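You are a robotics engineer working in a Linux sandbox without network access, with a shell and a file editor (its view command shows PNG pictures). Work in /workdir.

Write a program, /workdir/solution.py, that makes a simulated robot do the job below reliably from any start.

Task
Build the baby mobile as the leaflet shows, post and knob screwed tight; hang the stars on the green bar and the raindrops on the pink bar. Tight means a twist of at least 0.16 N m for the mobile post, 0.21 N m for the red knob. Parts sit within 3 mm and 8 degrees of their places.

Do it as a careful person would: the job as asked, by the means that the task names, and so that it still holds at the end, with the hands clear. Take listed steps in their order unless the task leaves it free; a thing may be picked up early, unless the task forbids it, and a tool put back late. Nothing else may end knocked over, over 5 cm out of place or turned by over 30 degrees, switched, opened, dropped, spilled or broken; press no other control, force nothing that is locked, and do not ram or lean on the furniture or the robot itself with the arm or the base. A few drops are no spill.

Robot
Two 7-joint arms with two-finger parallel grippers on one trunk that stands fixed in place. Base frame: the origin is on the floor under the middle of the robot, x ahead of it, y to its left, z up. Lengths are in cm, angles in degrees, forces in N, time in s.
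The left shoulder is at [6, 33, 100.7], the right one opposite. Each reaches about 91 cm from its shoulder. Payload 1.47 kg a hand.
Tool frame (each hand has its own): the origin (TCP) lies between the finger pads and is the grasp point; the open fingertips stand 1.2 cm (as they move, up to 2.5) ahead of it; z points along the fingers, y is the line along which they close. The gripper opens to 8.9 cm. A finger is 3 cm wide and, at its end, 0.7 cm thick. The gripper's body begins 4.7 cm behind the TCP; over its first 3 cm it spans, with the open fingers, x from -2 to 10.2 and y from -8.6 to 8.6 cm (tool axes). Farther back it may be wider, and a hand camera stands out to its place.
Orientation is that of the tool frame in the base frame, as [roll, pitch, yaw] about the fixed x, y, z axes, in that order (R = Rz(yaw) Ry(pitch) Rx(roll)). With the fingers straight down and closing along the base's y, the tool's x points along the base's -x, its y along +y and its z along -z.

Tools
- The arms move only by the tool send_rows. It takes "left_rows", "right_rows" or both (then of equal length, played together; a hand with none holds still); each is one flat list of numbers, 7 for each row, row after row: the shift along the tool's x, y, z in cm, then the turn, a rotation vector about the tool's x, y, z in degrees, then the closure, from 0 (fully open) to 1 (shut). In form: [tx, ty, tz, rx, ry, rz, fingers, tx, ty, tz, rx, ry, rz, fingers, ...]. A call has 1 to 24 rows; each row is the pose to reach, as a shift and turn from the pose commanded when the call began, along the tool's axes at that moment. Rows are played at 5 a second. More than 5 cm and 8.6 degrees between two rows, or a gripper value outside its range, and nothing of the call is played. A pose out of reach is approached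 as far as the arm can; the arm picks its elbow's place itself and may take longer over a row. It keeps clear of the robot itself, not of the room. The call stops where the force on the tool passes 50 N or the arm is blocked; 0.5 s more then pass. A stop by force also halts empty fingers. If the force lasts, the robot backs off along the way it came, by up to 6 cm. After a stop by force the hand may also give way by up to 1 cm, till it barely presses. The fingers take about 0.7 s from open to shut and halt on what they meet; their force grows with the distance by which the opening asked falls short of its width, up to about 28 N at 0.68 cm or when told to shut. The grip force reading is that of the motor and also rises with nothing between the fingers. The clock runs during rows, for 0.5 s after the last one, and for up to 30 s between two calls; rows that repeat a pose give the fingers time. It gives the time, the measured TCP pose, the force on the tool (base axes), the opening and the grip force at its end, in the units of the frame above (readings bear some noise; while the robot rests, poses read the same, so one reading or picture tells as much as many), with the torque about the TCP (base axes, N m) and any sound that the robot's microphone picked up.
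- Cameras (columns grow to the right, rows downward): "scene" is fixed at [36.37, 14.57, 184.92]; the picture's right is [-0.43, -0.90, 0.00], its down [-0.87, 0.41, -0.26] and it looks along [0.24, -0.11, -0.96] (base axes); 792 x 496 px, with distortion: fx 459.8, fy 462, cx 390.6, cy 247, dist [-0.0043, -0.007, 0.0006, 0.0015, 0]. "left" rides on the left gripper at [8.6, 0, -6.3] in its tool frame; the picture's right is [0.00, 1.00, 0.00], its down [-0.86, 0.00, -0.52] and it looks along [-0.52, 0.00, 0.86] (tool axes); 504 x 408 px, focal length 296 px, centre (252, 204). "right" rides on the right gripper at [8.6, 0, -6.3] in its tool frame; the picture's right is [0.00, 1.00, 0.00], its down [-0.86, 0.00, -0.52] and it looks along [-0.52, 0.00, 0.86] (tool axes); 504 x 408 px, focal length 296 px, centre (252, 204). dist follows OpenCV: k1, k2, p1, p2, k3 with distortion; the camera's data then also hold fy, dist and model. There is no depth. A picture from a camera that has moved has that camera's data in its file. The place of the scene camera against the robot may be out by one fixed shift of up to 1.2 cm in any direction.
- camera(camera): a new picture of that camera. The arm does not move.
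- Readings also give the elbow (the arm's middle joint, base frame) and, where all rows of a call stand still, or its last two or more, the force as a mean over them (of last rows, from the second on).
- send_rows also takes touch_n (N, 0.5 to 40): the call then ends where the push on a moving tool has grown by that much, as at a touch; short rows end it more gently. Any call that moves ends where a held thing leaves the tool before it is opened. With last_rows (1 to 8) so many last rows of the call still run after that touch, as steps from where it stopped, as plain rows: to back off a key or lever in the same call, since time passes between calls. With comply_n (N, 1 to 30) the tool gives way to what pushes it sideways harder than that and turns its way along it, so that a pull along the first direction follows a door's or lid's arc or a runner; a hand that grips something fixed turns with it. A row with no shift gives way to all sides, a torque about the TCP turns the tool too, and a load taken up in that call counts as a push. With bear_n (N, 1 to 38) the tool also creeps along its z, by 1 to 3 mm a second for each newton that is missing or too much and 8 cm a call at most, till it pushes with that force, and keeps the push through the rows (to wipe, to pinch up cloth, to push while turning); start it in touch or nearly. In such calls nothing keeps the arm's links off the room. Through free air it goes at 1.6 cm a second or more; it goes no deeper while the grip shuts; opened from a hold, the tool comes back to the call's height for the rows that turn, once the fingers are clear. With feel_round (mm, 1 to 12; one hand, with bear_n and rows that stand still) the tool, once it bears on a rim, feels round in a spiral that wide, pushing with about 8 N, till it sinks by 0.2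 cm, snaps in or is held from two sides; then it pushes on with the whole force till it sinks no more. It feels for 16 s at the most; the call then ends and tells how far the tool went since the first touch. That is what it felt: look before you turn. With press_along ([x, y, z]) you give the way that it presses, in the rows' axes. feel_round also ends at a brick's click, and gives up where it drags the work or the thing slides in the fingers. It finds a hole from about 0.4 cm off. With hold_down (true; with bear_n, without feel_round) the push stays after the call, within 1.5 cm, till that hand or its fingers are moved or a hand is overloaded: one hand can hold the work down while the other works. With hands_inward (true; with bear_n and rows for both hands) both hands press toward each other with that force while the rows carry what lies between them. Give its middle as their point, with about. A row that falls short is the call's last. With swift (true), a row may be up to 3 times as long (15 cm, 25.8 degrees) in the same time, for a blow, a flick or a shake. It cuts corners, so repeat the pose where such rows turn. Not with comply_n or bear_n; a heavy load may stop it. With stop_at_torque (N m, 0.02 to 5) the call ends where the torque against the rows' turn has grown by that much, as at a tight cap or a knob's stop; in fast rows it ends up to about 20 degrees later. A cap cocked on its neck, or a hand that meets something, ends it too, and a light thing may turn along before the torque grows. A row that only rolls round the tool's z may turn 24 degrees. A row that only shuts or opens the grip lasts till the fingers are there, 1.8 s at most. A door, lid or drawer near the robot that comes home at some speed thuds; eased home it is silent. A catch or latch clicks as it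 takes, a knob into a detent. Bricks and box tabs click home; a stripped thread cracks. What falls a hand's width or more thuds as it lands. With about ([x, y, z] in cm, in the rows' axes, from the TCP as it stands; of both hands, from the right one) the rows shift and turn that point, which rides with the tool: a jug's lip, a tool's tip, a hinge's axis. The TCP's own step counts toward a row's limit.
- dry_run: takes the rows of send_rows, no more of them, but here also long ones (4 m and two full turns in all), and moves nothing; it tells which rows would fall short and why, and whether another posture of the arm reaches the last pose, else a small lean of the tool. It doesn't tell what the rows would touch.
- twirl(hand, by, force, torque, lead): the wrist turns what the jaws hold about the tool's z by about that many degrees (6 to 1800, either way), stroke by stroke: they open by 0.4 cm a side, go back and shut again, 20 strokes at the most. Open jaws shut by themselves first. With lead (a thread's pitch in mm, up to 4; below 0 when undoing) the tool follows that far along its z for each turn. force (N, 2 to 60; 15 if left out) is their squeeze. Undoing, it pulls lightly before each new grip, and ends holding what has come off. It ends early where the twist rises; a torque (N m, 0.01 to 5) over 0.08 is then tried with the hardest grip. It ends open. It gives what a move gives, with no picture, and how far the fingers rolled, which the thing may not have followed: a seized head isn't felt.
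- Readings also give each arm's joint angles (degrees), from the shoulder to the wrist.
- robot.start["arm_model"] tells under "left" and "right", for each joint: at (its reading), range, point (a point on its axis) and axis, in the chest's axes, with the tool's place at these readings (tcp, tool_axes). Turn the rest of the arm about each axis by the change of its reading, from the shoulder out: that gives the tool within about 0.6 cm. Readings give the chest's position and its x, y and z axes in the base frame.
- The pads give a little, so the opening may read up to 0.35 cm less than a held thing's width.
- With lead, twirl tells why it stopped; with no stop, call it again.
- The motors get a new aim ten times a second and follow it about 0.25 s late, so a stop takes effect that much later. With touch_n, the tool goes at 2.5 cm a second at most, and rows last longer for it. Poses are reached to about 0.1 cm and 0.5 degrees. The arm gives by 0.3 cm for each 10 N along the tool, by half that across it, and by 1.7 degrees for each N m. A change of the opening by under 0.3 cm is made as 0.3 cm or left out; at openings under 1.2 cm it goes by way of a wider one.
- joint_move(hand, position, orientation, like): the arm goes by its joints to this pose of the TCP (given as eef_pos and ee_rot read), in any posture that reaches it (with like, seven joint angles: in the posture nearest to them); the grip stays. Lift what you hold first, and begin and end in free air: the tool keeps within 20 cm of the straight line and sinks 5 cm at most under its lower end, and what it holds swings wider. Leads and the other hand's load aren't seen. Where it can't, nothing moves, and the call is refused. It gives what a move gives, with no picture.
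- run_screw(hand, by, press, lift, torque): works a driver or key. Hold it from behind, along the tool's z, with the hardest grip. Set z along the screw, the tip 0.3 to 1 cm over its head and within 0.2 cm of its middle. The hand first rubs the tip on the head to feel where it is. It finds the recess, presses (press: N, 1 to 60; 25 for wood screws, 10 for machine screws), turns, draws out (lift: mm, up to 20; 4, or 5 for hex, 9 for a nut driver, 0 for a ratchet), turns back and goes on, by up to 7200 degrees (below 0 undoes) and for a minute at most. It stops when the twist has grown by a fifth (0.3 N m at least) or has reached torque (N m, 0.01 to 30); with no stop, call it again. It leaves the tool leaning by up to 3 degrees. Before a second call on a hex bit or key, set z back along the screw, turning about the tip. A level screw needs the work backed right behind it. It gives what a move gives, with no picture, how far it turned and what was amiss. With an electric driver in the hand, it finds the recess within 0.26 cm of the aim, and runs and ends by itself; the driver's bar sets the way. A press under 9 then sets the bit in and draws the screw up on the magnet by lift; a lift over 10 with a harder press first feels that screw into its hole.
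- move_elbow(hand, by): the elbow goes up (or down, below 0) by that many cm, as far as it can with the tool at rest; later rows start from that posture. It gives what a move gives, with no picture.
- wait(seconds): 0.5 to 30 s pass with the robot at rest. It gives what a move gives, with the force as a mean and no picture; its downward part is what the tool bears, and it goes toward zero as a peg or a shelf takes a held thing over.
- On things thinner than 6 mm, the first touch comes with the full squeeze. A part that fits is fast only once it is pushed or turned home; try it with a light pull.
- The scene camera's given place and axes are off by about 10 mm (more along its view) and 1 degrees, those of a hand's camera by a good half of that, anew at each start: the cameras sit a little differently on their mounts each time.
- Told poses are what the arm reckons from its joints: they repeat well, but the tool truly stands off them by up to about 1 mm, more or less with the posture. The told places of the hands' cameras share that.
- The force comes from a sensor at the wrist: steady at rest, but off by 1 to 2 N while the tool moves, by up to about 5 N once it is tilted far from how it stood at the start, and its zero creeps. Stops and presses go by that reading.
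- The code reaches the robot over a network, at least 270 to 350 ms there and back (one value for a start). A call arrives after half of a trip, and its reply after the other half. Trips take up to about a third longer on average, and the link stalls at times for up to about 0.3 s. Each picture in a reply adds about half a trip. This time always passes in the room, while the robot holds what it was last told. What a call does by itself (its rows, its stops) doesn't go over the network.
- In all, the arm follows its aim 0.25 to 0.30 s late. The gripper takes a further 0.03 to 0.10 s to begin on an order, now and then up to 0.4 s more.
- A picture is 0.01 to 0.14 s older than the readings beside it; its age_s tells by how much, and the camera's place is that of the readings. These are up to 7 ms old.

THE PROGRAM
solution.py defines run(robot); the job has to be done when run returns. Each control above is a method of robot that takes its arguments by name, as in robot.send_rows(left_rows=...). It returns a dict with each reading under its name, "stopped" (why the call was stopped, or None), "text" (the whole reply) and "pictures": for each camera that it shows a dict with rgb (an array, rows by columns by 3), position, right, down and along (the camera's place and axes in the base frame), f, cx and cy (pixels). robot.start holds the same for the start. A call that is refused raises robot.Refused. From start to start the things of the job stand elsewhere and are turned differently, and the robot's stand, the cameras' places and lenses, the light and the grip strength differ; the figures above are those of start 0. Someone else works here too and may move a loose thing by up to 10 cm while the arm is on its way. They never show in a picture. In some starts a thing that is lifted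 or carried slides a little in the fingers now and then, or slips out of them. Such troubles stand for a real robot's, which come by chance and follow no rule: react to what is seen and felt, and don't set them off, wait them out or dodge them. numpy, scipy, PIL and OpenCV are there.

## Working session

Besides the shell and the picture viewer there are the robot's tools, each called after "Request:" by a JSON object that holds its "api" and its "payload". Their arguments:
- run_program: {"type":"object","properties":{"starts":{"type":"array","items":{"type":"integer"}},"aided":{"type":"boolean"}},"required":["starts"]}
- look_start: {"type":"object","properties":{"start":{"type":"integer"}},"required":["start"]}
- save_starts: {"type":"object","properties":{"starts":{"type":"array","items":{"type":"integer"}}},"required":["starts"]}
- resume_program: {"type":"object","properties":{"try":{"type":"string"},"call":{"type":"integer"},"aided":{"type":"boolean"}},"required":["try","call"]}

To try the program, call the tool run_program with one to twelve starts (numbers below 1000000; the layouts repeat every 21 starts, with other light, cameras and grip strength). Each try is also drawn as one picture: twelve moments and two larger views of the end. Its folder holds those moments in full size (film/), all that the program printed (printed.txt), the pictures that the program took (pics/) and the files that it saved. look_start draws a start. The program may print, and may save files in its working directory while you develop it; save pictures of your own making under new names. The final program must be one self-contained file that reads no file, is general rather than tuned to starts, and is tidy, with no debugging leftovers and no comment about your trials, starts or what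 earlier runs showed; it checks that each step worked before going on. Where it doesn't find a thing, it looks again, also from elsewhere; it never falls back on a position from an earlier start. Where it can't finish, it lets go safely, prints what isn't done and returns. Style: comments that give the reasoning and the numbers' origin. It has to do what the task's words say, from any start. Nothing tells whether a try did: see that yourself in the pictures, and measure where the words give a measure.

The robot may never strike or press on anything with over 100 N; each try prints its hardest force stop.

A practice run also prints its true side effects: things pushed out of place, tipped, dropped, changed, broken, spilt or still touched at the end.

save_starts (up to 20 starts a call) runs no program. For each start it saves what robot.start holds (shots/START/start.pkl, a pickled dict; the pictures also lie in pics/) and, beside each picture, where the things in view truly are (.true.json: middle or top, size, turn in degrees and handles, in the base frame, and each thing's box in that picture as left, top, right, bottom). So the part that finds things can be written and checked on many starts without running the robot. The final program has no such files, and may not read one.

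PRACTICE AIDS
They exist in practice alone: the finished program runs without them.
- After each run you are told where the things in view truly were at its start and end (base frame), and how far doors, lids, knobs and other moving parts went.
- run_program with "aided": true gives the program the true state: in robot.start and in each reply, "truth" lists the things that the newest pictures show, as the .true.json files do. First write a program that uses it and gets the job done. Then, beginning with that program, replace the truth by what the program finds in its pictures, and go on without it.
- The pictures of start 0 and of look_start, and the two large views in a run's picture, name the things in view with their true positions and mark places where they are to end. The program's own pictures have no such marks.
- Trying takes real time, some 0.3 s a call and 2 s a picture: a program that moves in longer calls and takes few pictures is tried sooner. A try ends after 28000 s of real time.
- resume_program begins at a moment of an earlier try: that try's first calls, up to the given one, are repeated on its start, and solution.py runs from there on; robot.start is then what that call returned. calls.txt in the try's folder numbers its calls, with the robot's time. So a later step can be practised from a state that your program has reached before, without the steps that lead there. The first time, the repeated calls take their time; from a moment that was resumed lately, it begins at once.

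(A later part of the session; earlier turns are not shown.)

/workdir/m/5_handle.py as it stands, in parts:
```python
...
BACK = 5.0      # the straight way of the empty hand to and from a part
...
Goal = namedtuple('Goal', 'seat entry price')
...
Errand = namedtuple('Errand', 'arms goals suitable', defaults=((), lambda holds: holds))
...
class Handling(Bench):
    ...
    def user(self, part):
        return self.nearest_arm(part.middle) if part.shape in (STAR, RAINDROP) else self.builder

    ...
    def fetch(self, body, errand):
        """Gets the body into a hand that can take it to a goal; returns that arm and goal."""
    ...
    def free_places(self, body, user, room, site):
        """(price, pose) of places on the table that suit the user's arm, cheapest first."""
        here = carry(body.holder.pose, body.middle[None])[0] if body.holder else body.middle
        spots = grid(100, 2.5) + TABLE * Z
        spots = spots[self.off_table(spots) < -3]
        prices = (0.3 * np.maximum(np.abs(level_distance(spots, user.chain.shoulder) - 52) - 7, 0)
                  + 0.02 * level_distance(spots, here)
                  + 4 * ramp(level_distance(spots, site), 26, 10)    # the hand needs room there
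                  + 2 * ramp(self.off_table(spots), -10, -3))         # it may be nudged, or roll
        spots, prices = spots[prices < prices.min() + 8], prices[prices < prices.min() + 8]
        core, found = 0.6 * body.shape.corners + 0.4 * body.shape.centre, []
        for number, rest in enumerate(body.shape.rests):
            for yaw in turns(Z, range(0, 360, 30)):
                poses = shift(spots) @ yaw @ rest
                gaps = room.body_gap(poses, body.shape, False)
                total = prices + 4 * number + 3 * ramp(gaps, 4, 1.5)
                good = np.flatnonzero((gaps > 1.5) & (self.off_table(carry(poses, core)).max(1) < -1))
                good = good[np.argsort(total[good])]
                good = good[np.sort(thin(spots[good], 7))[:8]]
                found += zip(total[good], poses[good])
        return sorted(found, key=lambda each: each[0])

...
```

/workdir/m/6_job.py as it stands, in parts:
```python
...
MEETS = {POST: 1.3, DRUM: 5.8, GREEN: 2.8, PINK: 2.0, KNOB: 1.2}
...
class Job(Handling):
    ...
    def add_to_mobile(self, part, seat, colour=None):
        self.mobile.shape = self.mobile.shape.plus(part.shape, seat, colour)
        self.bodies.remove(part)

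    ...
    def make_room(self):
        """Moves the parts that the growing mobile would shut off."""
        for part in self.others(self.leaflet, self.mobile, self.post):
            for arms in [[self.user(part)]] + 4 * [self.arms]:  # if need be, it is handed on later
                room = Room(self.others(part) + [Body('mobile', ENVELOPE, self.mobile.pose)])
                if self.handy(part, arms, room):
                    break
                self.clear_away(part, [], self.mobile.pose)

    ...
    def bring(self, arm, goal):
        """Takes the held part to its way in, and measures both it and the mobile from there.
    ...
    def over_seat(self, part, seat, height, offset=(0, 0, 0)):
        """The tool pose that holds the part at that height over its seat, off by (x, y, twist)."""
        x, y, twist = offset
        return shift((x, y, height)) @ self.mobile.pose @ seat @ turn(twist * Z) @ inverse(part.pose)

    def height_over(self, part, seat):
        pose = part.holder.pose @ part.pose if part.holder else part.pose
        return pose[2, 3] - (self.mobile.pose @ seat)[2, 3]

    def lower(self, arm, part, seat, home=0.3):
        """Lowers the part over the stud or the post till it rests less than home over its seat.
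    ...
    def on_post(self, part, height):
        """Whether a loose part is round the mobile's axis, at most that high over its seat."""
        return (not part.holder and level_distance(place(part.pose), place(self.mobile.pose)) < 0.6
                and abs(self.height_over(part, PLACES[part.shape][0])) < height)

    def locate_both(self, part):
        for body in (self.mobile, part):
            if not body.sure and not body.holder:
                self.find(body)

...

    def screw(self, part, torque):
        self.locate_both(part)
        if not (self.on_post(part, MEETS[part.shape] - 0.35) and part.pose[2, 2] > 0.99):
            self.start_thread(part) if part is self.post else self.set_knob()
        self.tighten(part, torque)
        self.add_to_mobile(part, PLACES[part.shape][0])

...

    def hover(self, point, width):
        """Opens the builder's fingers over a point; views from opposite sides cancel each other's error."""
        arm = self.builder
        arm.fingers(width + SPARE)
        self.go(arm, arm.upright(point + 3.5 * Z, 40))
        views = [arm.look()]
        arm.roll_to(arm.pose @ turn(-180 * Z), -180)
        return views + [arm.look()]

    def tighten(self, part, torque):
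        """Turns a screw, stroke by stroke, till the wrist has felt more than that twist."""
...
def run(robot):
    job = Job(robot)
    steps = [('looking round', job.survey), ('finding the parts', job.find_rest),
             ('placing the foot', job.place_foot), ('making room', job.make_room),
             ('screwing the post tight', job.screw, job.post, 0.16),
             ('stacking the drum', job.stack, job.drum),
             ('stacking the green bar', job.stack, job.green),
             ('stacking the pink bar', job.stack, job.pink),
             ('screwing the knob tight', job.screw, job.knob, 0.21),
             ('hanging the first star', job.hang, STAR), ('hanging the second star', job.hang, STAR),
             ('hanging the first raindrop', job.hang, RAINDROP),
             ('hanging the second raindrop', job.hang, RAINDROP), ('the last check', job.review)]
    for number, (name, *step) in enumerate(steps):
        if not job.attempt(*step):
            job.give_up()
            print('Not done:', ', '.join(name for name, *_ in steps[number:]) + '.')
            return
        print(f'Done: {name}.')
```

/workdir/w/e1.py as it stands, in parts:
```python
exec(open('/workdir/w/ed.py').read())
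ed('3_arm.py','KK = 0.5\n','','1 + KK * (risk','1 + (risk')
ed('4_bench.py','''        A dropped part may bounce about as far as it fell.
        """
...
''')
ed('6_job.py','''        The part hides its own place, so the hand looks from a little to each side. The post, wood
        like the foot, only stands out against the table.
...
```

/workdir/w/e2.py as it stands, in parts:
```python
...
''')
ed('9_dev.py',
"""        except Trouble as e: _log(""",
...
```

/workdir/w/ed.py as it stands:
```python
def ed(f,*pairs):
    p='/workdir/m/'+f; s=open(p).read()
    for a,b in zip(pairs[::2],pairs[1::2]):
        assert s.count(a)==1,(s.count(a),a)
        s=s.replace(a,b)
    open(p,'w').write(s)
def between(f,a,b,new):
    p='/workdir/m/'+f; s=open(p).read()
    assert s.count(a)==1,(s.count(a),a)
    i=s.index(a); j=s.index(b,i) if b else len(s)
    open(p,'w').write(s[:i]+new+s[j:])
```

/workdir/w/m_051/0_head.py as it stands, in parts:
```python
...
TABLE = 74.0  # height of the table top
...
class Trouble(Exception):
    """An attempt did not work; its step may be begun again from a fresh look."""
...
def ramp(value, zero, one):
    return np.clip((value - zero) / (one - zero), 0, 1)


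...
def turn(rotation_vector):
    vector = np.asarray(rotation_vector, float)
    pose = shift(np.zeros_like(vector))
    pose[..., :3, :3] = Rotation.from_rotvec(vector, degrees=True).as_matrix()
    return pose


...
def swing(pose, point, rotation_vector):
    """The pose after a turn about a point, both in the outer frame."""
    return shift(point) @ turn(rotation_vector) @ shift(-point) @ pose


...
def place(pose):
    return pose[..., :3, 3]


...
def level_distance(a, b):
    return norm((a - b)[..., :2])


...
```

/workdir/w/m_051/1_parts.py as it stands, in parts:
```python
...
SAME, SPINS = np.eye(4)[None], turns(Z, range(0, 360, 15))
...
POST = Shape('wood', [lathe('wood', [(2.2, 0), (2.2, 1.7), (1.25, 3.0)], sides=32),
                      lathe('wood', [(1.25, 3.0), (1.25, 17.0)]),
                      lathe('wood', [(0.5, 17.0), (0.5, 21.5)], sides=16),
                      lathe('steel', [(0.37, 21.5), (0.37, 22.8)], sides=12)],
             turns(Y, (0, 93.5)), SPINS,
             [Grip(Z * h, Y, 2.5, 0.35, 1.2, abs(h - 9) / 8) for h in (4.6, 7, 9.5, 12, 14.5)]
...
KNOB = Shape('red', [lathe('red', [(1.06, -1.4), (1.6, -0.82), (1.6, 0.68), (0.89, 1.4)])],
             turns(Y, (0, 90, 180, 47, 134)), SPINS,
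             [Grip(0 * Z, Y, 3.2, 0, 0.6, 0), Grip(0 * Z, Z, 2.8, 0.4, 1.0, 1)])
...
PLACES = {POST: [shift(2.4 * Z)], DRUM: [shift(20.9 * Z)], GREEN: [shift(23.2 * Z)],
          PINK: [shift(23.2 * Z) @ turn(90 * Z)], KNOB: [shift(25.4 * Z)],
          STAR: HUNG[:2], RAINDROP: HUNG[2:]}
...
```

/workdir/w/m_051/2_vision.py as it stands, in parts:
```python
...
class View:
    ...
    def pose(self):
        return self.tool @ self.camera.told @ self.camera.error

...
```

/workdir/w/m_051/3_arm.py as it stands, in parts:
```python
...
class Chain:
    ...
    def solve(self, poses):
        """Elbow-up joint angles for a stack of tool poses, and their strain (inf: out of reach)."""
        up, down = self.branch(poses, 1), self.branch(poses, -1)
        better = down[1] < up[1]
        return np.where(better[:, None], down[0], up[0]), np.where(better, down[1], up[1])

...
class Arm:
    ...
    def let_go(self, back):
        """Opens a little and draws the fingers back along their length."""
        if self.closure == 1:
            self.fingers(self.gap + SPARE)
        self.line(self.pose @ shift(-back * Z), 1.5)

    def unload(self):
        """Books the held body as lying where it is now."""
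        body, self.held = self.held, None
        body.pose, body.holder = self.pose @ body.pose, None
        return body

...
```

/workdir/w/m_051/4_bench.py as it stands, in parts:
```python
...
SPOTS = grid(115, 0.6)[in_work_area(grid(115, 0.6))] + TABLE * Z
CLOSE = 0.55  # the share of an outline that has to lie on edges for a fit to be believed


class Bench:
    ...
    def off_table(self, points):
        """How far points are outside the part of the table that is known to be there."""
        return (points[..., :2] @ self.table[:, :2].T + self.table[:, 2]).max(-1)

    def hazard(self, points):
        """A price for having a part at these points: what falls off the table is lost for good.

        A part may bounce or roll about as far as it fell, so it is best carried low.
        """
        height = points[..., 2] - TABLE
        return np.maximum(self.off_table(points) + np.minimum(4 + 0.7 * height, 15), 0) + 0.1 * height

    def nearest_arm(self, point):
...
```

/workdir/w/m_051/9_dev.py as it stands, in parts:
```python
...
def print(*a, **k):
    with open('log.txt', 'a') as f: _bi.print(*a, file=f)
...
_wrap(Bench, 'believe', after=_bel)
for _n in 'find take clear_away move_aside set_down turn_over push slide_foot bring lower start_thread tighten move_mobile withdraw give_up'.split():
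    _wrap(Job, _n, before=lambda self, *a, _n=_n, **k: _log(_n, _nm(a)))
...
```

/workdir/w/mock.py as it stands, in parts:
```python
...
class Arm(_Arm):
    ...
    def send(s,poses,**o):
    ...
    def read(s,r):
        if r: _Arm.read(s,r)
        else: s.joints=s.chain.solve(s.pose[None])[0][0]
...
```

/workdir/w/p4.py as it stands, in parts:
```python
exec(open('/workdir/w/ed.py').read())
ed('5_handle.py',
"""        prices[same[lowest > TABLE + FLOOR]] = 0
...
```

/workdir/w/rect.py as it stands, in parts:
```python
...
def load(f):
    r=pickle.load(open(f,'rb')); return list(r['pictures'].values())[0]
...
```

```bash
cd /workdir; grep -vE "bear_n" runs/052_start195/log.txt | head -50 | cut -c1-210; grep -h knob runs/052_start195/truth_*.json | head -0; python - <<'E'
import json,glob
for f in sorted(glob.glob('/workdir/runs/052_start195/truth_*.json'),key=lambda f:int(f.split('_')[-1][:-5])):
    print(f[-8:],[(t['centre'],t['tilt'],t['yaw']) for t in json.load(open(f)) if 'knob' in t['name']])
E
```

```text
resumed /workdir/runs/050_start195/state_347.pkl 0.0823606797749831
Done: looking round.
Done: finding the parts.
Done: placing the foot.
Done: making room.
Done: screwing the post tight.
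Done: stacking the drum.
Done: stacking the green bar.
Done: stacking the pink bar.
[347 682s] === STEP 8 screw knob 0.21
[347 682s] take left knob 
[352 701s]   believe knob True sup 0.91 n 55 [54.74  0.05 75.36] [-0.   0.1 -1.3]  err [ 0.04 -0.05 -0.04] tyaw -149.0 ttilt 0
[358 711s]   grip left True 3.12/3.2 28.2 [54.52 -0.48 77.53] [-180.   -14.4   73.3] F [-0.2  0.4  0.9]
[363 716s]   believe knob True sup 0.86 n 42 [-0.13 -0.03  2.38] [166.9  -3.7  75.5] held err [-0.1  -0.14 -0.17] tyaw -149.0 ttilt 0
[363 716s]   in hand [ 0.01 -0.    2.24] [166.   -3.7  75.5] first [-0.08 -0.03  2.33] [166.6  -3.7  75.5] err [-0.05 -0.04  0.  ] tyaw -149.0 ttilt 0
[363 716s]   fetched left goal tool [ 61.65   9.21 101.57] [180.  -14.4 -12.2] in hand [ 0.01 -0.    2.24] [166.   -3.7  75.5]
[363 716s] bring left 
[370 734s]   believe knob True sup 0.81 n 40 [-0.19 -0.04  2.45] [169.9  -2.9  75.4] held err [-0.14  0.11 -0.3 ] tyaw 125.0 ttilt 0
[370 734s]   in hand [-0.11 -0.01  2.36] [169.3  -2.8  75.3] first [-0.08 -0.03  2.33] [166.6  -3.7  75.5] err [-0.09  0.08 -0.19] tyaw 125.0 ttilt 0
[370 734s]   mobile [62.16  9.03 74.05] [   0.     0.  -176.8] err [ 0.06  0.03 -0.  ] tyaw -15.0 ttilt 0
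[370 734s] lower left knob  0.80
[375 745s]   send {'touch_n': 2.5} stopped in row 4 (left hand): the force on the too [ 61.81   9.09 102.4 ] [180. -11. -12.] F [-0.1  0.3  1. ] T [-0.03 -0.01 -0.01] h=0.67
[379 749s] tighten knob 0.21
[389 763s]   believe knob True sup 0.93 n 120 [ 62.18   9.01 100.1 ] [ -0.1   0.  -87. ]  err [-0.02  0.01 -0.  ] tyaw 125.0 ttilt 0
[394 771s]   grip left True 3.16/3.2 27.4 [ 62.2    9.06 102.  ] [-179.8    0.   116.7] F [-1.  -0.3  0.8]
[408 794s]   grip left True 3.20/3.2 28.1 [ 62.2    9.   101.93] [180.   -0.1 116.8] F [-0.4  0.1  1. ]
[423 816s]   grip left True 3.12/3.2 27.8 [ 62.24   8.97 101.91] [180.    0.4 117. ] F [0.1 0.1 0.8]
[438 841s]   grip left True 3.20/3.2 28.0 [ 62.25   9.12 101.8 ] [180.   -0.2 117.2] F [2.3 1.2 1. ]
[453 865s]   grip left True 3.12/3.2 27.8 [ 62.18   9.04 101.59] [180.    0.4 116.8] F [2.2 1.6 0.4]
[468 889s]   grip left True 3.20/3.2 27.5 [ 62.17   9.07 101.58] [-179.9    0.   117.1] F [-2.1 -0.9  0.6]
[483 914s]   grip left True 3.20/3.2 27.6 [ 62.17   8.94 101.55] [179.9   0.2 116.8] F [-2.1 -0.6  0.5]
[498 939s]   grip left True 3.12/3.2 28.1 [ 62.09   8.95 101.33] [180.    0.1 116.8] F [-2.3 -0.5  0.6]
[513 962s]   grip left True 3.20/3.2 27.8 [ 62.3    9.18 101.28] [179.8  -0.2 116.8] F [2.3 1.4 1.2]
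[540 998s]   believe foot True sup 0.94 n 1029 [62.31  8.84 74.09] [ -0.1   0.1 152.6]  err [0.   0.04 0.04] tyaw -38.0 ttilt 0
[540 998s]   misfit knob [-0.03 -0.03 -0.14] [-0.2  0.5 -0. ] err [0.01 0.04 0.  ] tyaw 87.0 ttilt 0
Done: screwing the knob tight.
[540 998s] END cpu 23
352.json [([54.7, 0.1, 75.4], 0, -149.0)]
360.json [([54.7, 0.1, 75.4], 0, -149.0)]
363.json [([54.7, 0.1, 80.4], 0, -149.0)]
367.json [([63.0, 12.5, 102.1], 0, 126.0)]
370.json [([61.4, 5.6, 102.1], 0, 125.0)]
379.json [([62.2, 9.0, 100.1], 0, 125.0)]
383.json [([62.2, 9.0, 100.1], 0, 125.0)]
389.json [([62.2, 9.0, 100.1], 0, 125.0)]
534.json [([62.3, 8.8, 99.4], 0, 87.0)]
540.json [([62.3, 8.8, 99.4], 0, 87.0)]
```

```bash
cd /workdir; cp w/m_051/6_job.py m/6_job.py; cat > /tmp/e.py <<'E'
exec(open('/workdir/w/ed.py').read())
between('6_job.py', '    def screw(self, part, torque):', '    def hover(self', '''    def screw(self, part, start, torque):
        self.locate_both(part)
        if not (self.on_post(part, MEETS[part.shape] - 0.35) and part.pose[2, 2] > 0.99):
            start(part, [Goal(PLACES[part.shape][0] @ spin, (MEETS[part.shape] + 1.5) * Z, 0)
                         for spin in SPINS[::2]])
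        self.tighten(part, torque)
        self.add_to_mobile(part, PLACES[part.shape][0])

    def start_post(self, post, goals):
        """Sets the post on its stud and, as it is tall, turns it till the thread has taken it."""
        arm, goal = self.fetch(post, Errand([self.builder], goals, on_axis))
        # The post is round, so the wrist may begin far back and have a long stroke before it.
        roll = -arm.outward * arm.chain.solve(self.over_seat(post, goal.seat, 0)[None])[0][0, 6]
        goal = goal._replace(seat=goal.seat @ turn((roll + 100) * Z))
        self.bring(arm, goal)
        self.lower(arm, post, goal.seat, MEETS[POST] - 0.4)
        stroke = [swing(arm.pose, place(self.mobile.pose), -angle * Z) for angle in range(8, 161, 8)]
        arm.send(stroke, bear_n=5, press_along=(-arm.pose[2, :3]).tolist())
        if not -0.2 < self.height_over(post, goal.seat) < MEETS[POST] - 0.35:
            raise Trouble('the thread did not take the post')
        arm.unload()
        arm.let_go(2.5)

    def start_knob(self, knob, goals):
        """Sets the knob on its stud, where it stays by itself; so either hand and a slanting hold will do."""
        arm, goal = self.fetch(knob, Errand(self.arms, goals, from_above))
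        self.bring(arm, goal)
        self.lower(arm, knob, goal.seat, MEETS[KNOB] - 0.4)
        arm.unload()
        arm.let_go(BACK)

''')
ed('6_job.py', "job.screw, job.post, 0.16", "job.screw, job.post, job.start_post, 0.16",
 "job.screw, job.knob, 0.21", "job.screw, job.knob, job.start_knob, 0.21",
 """            for arms in [[self.user(part)]] + 4 * [self.arms]:  # if need be, it is handed on later
""", """            users = self.arms if part is self.knob else [self.user(part)]
            for arms in [users] + 4 * [self.arms]:  # if need be, it is handed on later
""")
ed('4_bench.py', """        A part may bounce or roll about as far as it fell, so it is best carried low.
        \"\"\"
        height = points[..., 2] - TABLE
        return np.maximum(self.off_table(points) + np.minimum(4 + 0.7 * height, 15), 0) + 0.1 * height
""", """        A part may bounce about as far as it fell, so it is best carried low.
        \"\"\"
        height = points[..., 2] - TABLE
        stray = np.minimum(4 + 0.7 * height, 15) + ROLL * bool(self.knob.holder)
        return np.maximum(self.off_table(points) + stray, 0) + 0.1 * height
""", """CLOSE = 0.55  # the share of an outline that has to lie on edges for a fit to be believed
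""", """CLOSE = 0.55  # the share of an outline that has to lie on edges for a fit to be believed
ROLL = 8.0    # the knob is nearly a ball, so it is kept this much farther from the table's edges
""")
ed('5_handle.py', """        spots = spots[self.off_table(spots) < -3]
        prices = (0.3 * np.maximum(np.abs(level_distance(spots, user.chain.shoulder) - 52) - 7, 0)
                  + 0.02 * level_distance(spots, here)
                  + 4 * ramp(level_distance(spots, site), 26, 10)    # the hand needs room there
                  + 2 * ramp(self.off_table(spots), -10, -3))         # it may be nudged, or roll
""", """        spots, roll = spots[self.off_table(spots) < -3], ROLL * (body is self.knob)
        prices = (0.3 * np.maximum(np.abs(level_distance(spots, user.chain.shoulder) - 52 - roll) - 7, 0)
                  + 0.02 * level_distance(spots, here)
                  + 4 * ramp(level_distance(spots, site), 26, 10)         # the hand needs room there
                  + 0.3 * np.maximum(self.off_table(spots) + 10 + roll, 0))  # it may be nudged
""")
ed('9_dev.py', "lower start_thread tighten", "lower start_post start_knob tighten")
E
python /tmp/e.py; ./mk.sh; grep -n "start_thread" m/*.py w/mock.py; export OMP_NUM_THREADS=1; (python w/mock.py 0 1 2 3 4 5 6 7 8 9 10 > w/mockA.txt 2>&1 &); (python w/mock.py 11 12 13 14 15 16 17 18 19 20 > w/mockB.txt 2>&1 &); sleep 570; cat w/mockA.txt w/mockB.txt
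```

```text
2550 solution.py
#0 cpu 76 rows 1376: aside post l [62 48] 0; turn 30 ; turn 105 ; turn 105 ; turn 60 ; turn 105 ; turn 105 
#1 cpu 97 rows 1214: aside post l [62 55] 0; turn 90 ;   slow hang 37; turn 60 ; turn 105 ; turn 105 
#2 cpu 102 rows 1533: aside green bar l [65 42] 0; aside pink bar l [65 50] 0; aside post l [60 55] 0; foot [65 17];   slow place_foot 35; aside drum l [68 35] 0; turn 90 ; turn 90 ; turn 90 ; turn 90 ; turn 90 ; turn 90 
#3 cpu 96 rows 1412: foot [55 -3]; aside post r [62 22] 1; aside post l [65 30] 0;   slow screw 33; turn 60 ; turn 90 ; turn 90 ; turn 90 ; turn 105 ; turn 105 
#4 cpu 69 rows 1528: aside green bar l [65 40] 0; aside pink bar l [65 32] 0; aside post l [65 48] 0; foot [62  9];   slow place_foot 26; turn 30 ; turn 90 ; turn 90 ; turn 90 ; turn 90 ; turn 90 
#5 cpu 64 rows 1399: aside raindrop r [ 65 -35] 0; aside post l [60 55] 1; aside post l [60 55] 0; turn 90 ; turn 90 ; turn 90 ; turn 90 ; turn 90 ; turn 90 
#11 cpu 89 rows 1498: aside green bar l [60 45] 0; foot [57 -1]; aside post l [60 52] 1; aside post l [60 52] 0; turn 30 ; turn 105 ; turn 105 ; turn 60 ; turn 105 ; turn 105 
#12 cpu 92 rows 1488: aside green bar l [62 45] 0; aside pink bar l [62 52] 0; foot [64 15]; aside post l [62 35] 0; turn 30 ; turn 90 ; turn 90 ; turn 90 ; turn 90 ; turn 90 
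#13 cpu 271 rows 1127: aside green bar l [62 32] 0; aside pink bar l [62 40] 0; foot [59  3]; aside post r [62 25] 0; push knob [83 -2];   TROUBLE screw the knob is out of reach ['start_knob', 'fetch', 'move_aside', 'free', 'free'];   slow screw 33;   TROUBLE screw the knob is out of reach ['start_knob', 'fetch', 'move_aside', 'free', 'free'];   TROUBLE screw the knob is out of reach ['start_knob', 'fetch', 'move_aside', 'free', 'free'];   TROUBLE screw the knob is out of reach ['start_knob', 'fetch', 'move_aside', 'free', 'free'];   TROUBLE screw the knob is out of reach ['start_knob', 'fetch', 'move_aside', 'free', 'free'];   TROUBLE screw the knob is out of reach ['start_knob', 'fetch', 'move_aside', 'free', 'free'];   TROUBLE screw the knob is out of reach ['start_knob', 'fetch', 'move_aside', 'free', 'free'];   TROUBLE screw the knob is out of reach ['start_knob', 'fetch', 'move_aside', 'free', 'free'];   TROUBLE screw the knob is out of reach ['start_knob', 'fetch', 'move_aside', 'free', 'free'];   TROUBLE screw the knob is out of reach ['start_knob', 'fetch', 'move_aside', 'free', 'free'];   TROUBLE screw the knob is out of reach ['start_knob', 'fetch', 'move_aside', 'free', 'free'];   TROUBLE screw the knob is out of reach ['start_knob', 'fetch', 'move_aside', 'free', 'free'];   TROUBLE screw the knob is out of reach ['start_knob', 'fetch', 'move_aside', 'free', 'free'];   TROUBLE screw the knob is out of reach ['start_knob', 'fetch', 'move_aside', 'free', 'free'];   TROUBLE screw the knob is out of reach ['start_knob', 'fetch', 'move_aside', 'free', 'free']; FAILED
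#14 cpu 70 rows 1496: aside green bar l [62 28] 0; aside post l [62 35] 0; foot [58  1]; aside pink bar l [65 42] 0; aside drum r [62 20] 0; turn 105 ; turn 105 ; turn 60 ; turn 105 ; turn 105 
```

```bash
cd /workdir; sleep 520; tail -n +6 w/mockA.txt; tail -n +6 w/mockB.txt
```

```text
#5 cpu 64 rows 1399: aside raindrop r [ 65 -35] 0; aside post l [60 55] 1; aside post l [60 55] 0; turn 90 ; turn 90 ; turn 90 ; turn 90 ; turn 90 ; turn 90 
#6 cpu 71 rows 1544: foot [62  9]; push pink bar [88 13]; aside pink bar l [58 52] 0; aside post l [65 35] 0; turn 90 ; turn 90 ; turn 90 ; turn 90 ; turn 90 ; turn 90 
#7 cpu 73 rows 1379: foot [63 11]; aside post l [65 42] 0; turn 30 ; turn 90 ; turn 90 ; turn 90 ; turn 90 ; turn 90 
#8 cpu 64 rows 1601: aside green bar l [60 25] 0; aside drum l [62 35] 0; foot [57 -1]; push pink bar [80 10]; aside post r [62 18] 0; turn 60 ; turn 90 ; turn 90 ; turn 90 ; turn 105 ; turn 105 
#9 cpu 263 rows 882: foot [60  5]; aside post l [60 55] 0;   TROUBLE screw the knob is out of reach ['start_knob', 'fetch', 'move_aside', 'free', 'free'];   TROUBLE screw the knob is out of reach ['start_knob', 'fetch', 'move_aside', 'free', 'free'];   TROUBLE screw the knob is out of reach ['start_knob', 'fetch', 'move_aside', 'free', 'free'];   TROUBLE screw the knob is out of reach ['start_knob', 'fetch', 'move_aside', 'free', 'free'];   TROUBLE screw the knob is out of reach ['start_knob', 'fetch', 'move_aside', 'free', 'free'];   TROUBLE screw the knob is out of reach ['start_knob', 'fetch', 'move_aside', 'free', 'free'];   TROUBLE screw the knob is out of reach ['start_knob', 'fetch', 'move_aside', 'free', 'free'];   TROUBLE screw the knob is out of reach ['start_knob', 'fetch', 'move_aside', 'free', 'free'];   TROUBLE screw the knob is out of reach ['start_knob',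 'fetch', 'move_aside', 'free', 'free'];   TROUBLE screw the knob is out of reach ['start_knob', 'fetch', 'move_aside', 'free', 'free'];   TROUBLE screw the knob is out of reach ['start_knob', 'fetch', 'move_aside', 'free', 'free'];   TROUBLE screw the knob is out of reach ['start_knob', 'fetch', 'move_aside', 'free', 'free'];   TROUBLE screw the knob is out of reach ['start_knob', 'fetch', 'move_aside', 'free', 'free'];   TROUBLE screw the knob is out of reach ['start_knob', 'fetch', 'move_aside', 'free', 'free'];   TROUBLE screw the knob is out of reach ['start_knob', 'fetch', 'move_aside', 'free', 'free']; FAILED
#16 cpu 61 rows 1364: foot [59  3]; aside post l [62 50] 0; turn 60 ; turn 90 ; turn 90 ; turn 60 ; turn 105 ; turn 105 
#17 cpu 91 rows 1358: aside post l [60 55] 1; aside post l [60 55] 0; turn 60 ; turn 90 ; turn 90 ; turn 90 ; turn 90 ; turn 90 
#18 cpu 72 rows 1394: foot [60  4]; aside post l [62 50] 1; aside post l [60 52] 0; turn 90 ; turn 90 ; turn 90 ; turn 90 ; turn 90 ; turn 90 
#19 cpu 89 rows 1320: aside post l [58 58] 0; foot [60  4]; aside knob l [68 30] 0; turn 60 ; turn 90 ; turn 90 ; turn 90 
#20 cpu 78 rows 1250: foot [61  7]; aside post l [55 48] 0; turn 90 ; turn 90 ; turn 90 ; turn 90 
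```

```bash
cd /workdir; ls m w | head -80; grep -n "def make_room" -A70 m/6_job.py; df -h /workdir | tail -1
```

```text
m:
0_head.py
1_parts.py
2_vision.py
3_arm.py
4_bench.py
5_handle.py
6_job.py
9_dev.py

w:
C
L
R
a.jpg
a.png
a.txt
al2.py
al3.py
along.py
b.jpg
b.txt
ba.py
base.py
cal0.txt
cal1.txt
cal2.py
cal3.py
cams.pkl
cfg.json
d1.txt
d2.txt
data.pkl
dbg.py
dev.py
drop.py
drop_old_rain.txt
drop_old_star.txt
dv.py
e1.py
e2.py
e3.py
ed.py
exp.py
fits.pkl
fits_cam.pkl
hs.pkl
hs.py
hs2.pkl
hs2.py
hs3.py
k1.py
k2.py
k3.py
k4.py
k4_0.txt
k4_1.txt
k5.py
k6.py
k7.py
kin.py
knobs.pkl
knobs_old.pkl
last.py
last_a.txt
last_b.txt
last_old_a.txt
last_old_b.txt
lay.py
lay0.pkl
lay1.pkl
lay10.pkl
lay11.pkl
lay12.pkl
lay13.pkl
lay14.pkl
lay15.pkl
lay16.pkl
lay17.pkl
lay18.pkl
71:    def make_room(self):
72-        """Moves the parts that the growing mobile would shut off."""
73-        for part in self.others(self.leaflet, self.mobile, self.post):
74-            users = self.arms if part is self.knob else [self.user(part)]
75-            for arms in [users] + 4 * [self.arms]:  # if need be, it is handed on later
76-                room = Room(self.others(part) + [Body('mobile', ENVELOPE, self.mobile.pose)])
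77-                if self.handy(part, arms, room):
78-                    break
79-                self.clear_away(part, [], self.mobile.pose)
80-
81-    def slide_foot(self, lane):
82-        foot, room, options = self.mobile, Room(self.others(self.mobile)), []
83-        for arm in self.arms:
84-            holds = holds_of(FOOT)
85-            for pose in lane[::2]:
86-                holds = usable(arm, room, pose, 0 * Z, holds)
87-            options.append((arm, holds))
88-        if not cheapest(options):
89-            raise Trouble('no hand reaches the stud of the foot')
90-        arm, holds = cheapest(options)
91-        self.take(arm, foot, holds)
92-        way = (place(lane[-1]) - place(arm.pose @ foot.pose)) * (X + Y)
93-        if norm(way - place(lane[-1]) + place(lane[0])) < 1:  # else it was moved, and the lane is void
94-            arm.feel(shift(way) @ arm.pose, 0.5, 12)
95-        self.sight(foot, [self.release(arm)])
96-
97-    def sight_mobile(self, views):
98-        """Measures the mobile; it is sought round its place if it is not there."""
99-        mobile, hiding = self.mobile, self.hiding(self.mobile)
100-        result, = fit([mobile], [STANDING], views, hiding)
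101-        if result.support < CLOSE:
102-            self.believe(mobile, self.sought(mobile, views[-1:], hiding, mobile.middle))
103-            raise Trouble('the mobile is not where it was')
104-        # A lean of the fit comes from the camera's error; the top, which is nearest, is what counts.
105-        top = mobile.shape.corners[:, 2].max() * Z
106-        mobile.pose = frame(Z, result.body.pose[:3, 0], carry(result.body.pose, top[None])[0] - top)
107-
108-    def bring(self, arm, goal):
109-        """Takes the held part to its way in, and measures both it and the mobile from there.
110-
111-        The part hides its own place, so the hand looks from a little to each side; it arrives on
112-        the side away from the table's edge. The post, wood like the foot, only stands out against
113-        the table, so it goes farther out on that side, and does so last.
114-        """
115-        self.mobile.pose[2, 3] = TABLE
116-        entry = self.mobile.pose[:3, :3] @ goal.entry
117-        station = shift(entry) @ self.mobile.pose @ goal.seat @ inverse(arm.held.pose)
118-        side = unit(np.cross(entry, place(station @ arm.camera.told) - place(station @ arm.held.pose)))
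119-        side = min(side, -side, key=lambda way: self.off_table(place(station) + way))
120-        room, views, near = Room(self.others()), [], np.array((3.5, 2, 0))
121-        for offsets in (-near, (11, 8, *near)) if arm.held is self.post else (near, -near):
122-            peeks = shift(np.outer(offsets, side)) @ station
123-            free = (arm.strain(peeks) < 6) & (arm.clearance(room, peeks, arm.chain.solve(peeks)[0]) > 1)
124-            self.go(arm, peeks[free.argmax() if free.any() else -1])
125-            views.append(arm.look())
126-        if not self.check_grip(arm, views[-1]):
127-            raise Trouble(f'the {arm.held.name} sits oddly in the fingers')
128-        self.sight_mobile(views)
129-
130-    def over_seat(self, part, seat, height, offset=(0, 0, 0)):
131-        """The tool pose that holds the part at that height over its seat, off by (x, y, twist)."""
132-        x, y, twist = offset
133-        return shift((x, y, height)) @ self.mobile.pose @ seat @ turn(twist * Z) @ inverse(part.pose)
134-
135-    def height_over(self, part, seat):
136-        pose = part.holder.pose @ part.pose if part.holder else part.pose
137-        return pose[2, 3] - (self.mobile.pose @ seat)[2, 3]
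138-
139-    def lower(self, arm, part, seat, home=0.3):
140-        """Lowers the part over the stud or the post till it rests less than home over its seat.
141-
/dev/vda        252G   43G   40G  52% /
```

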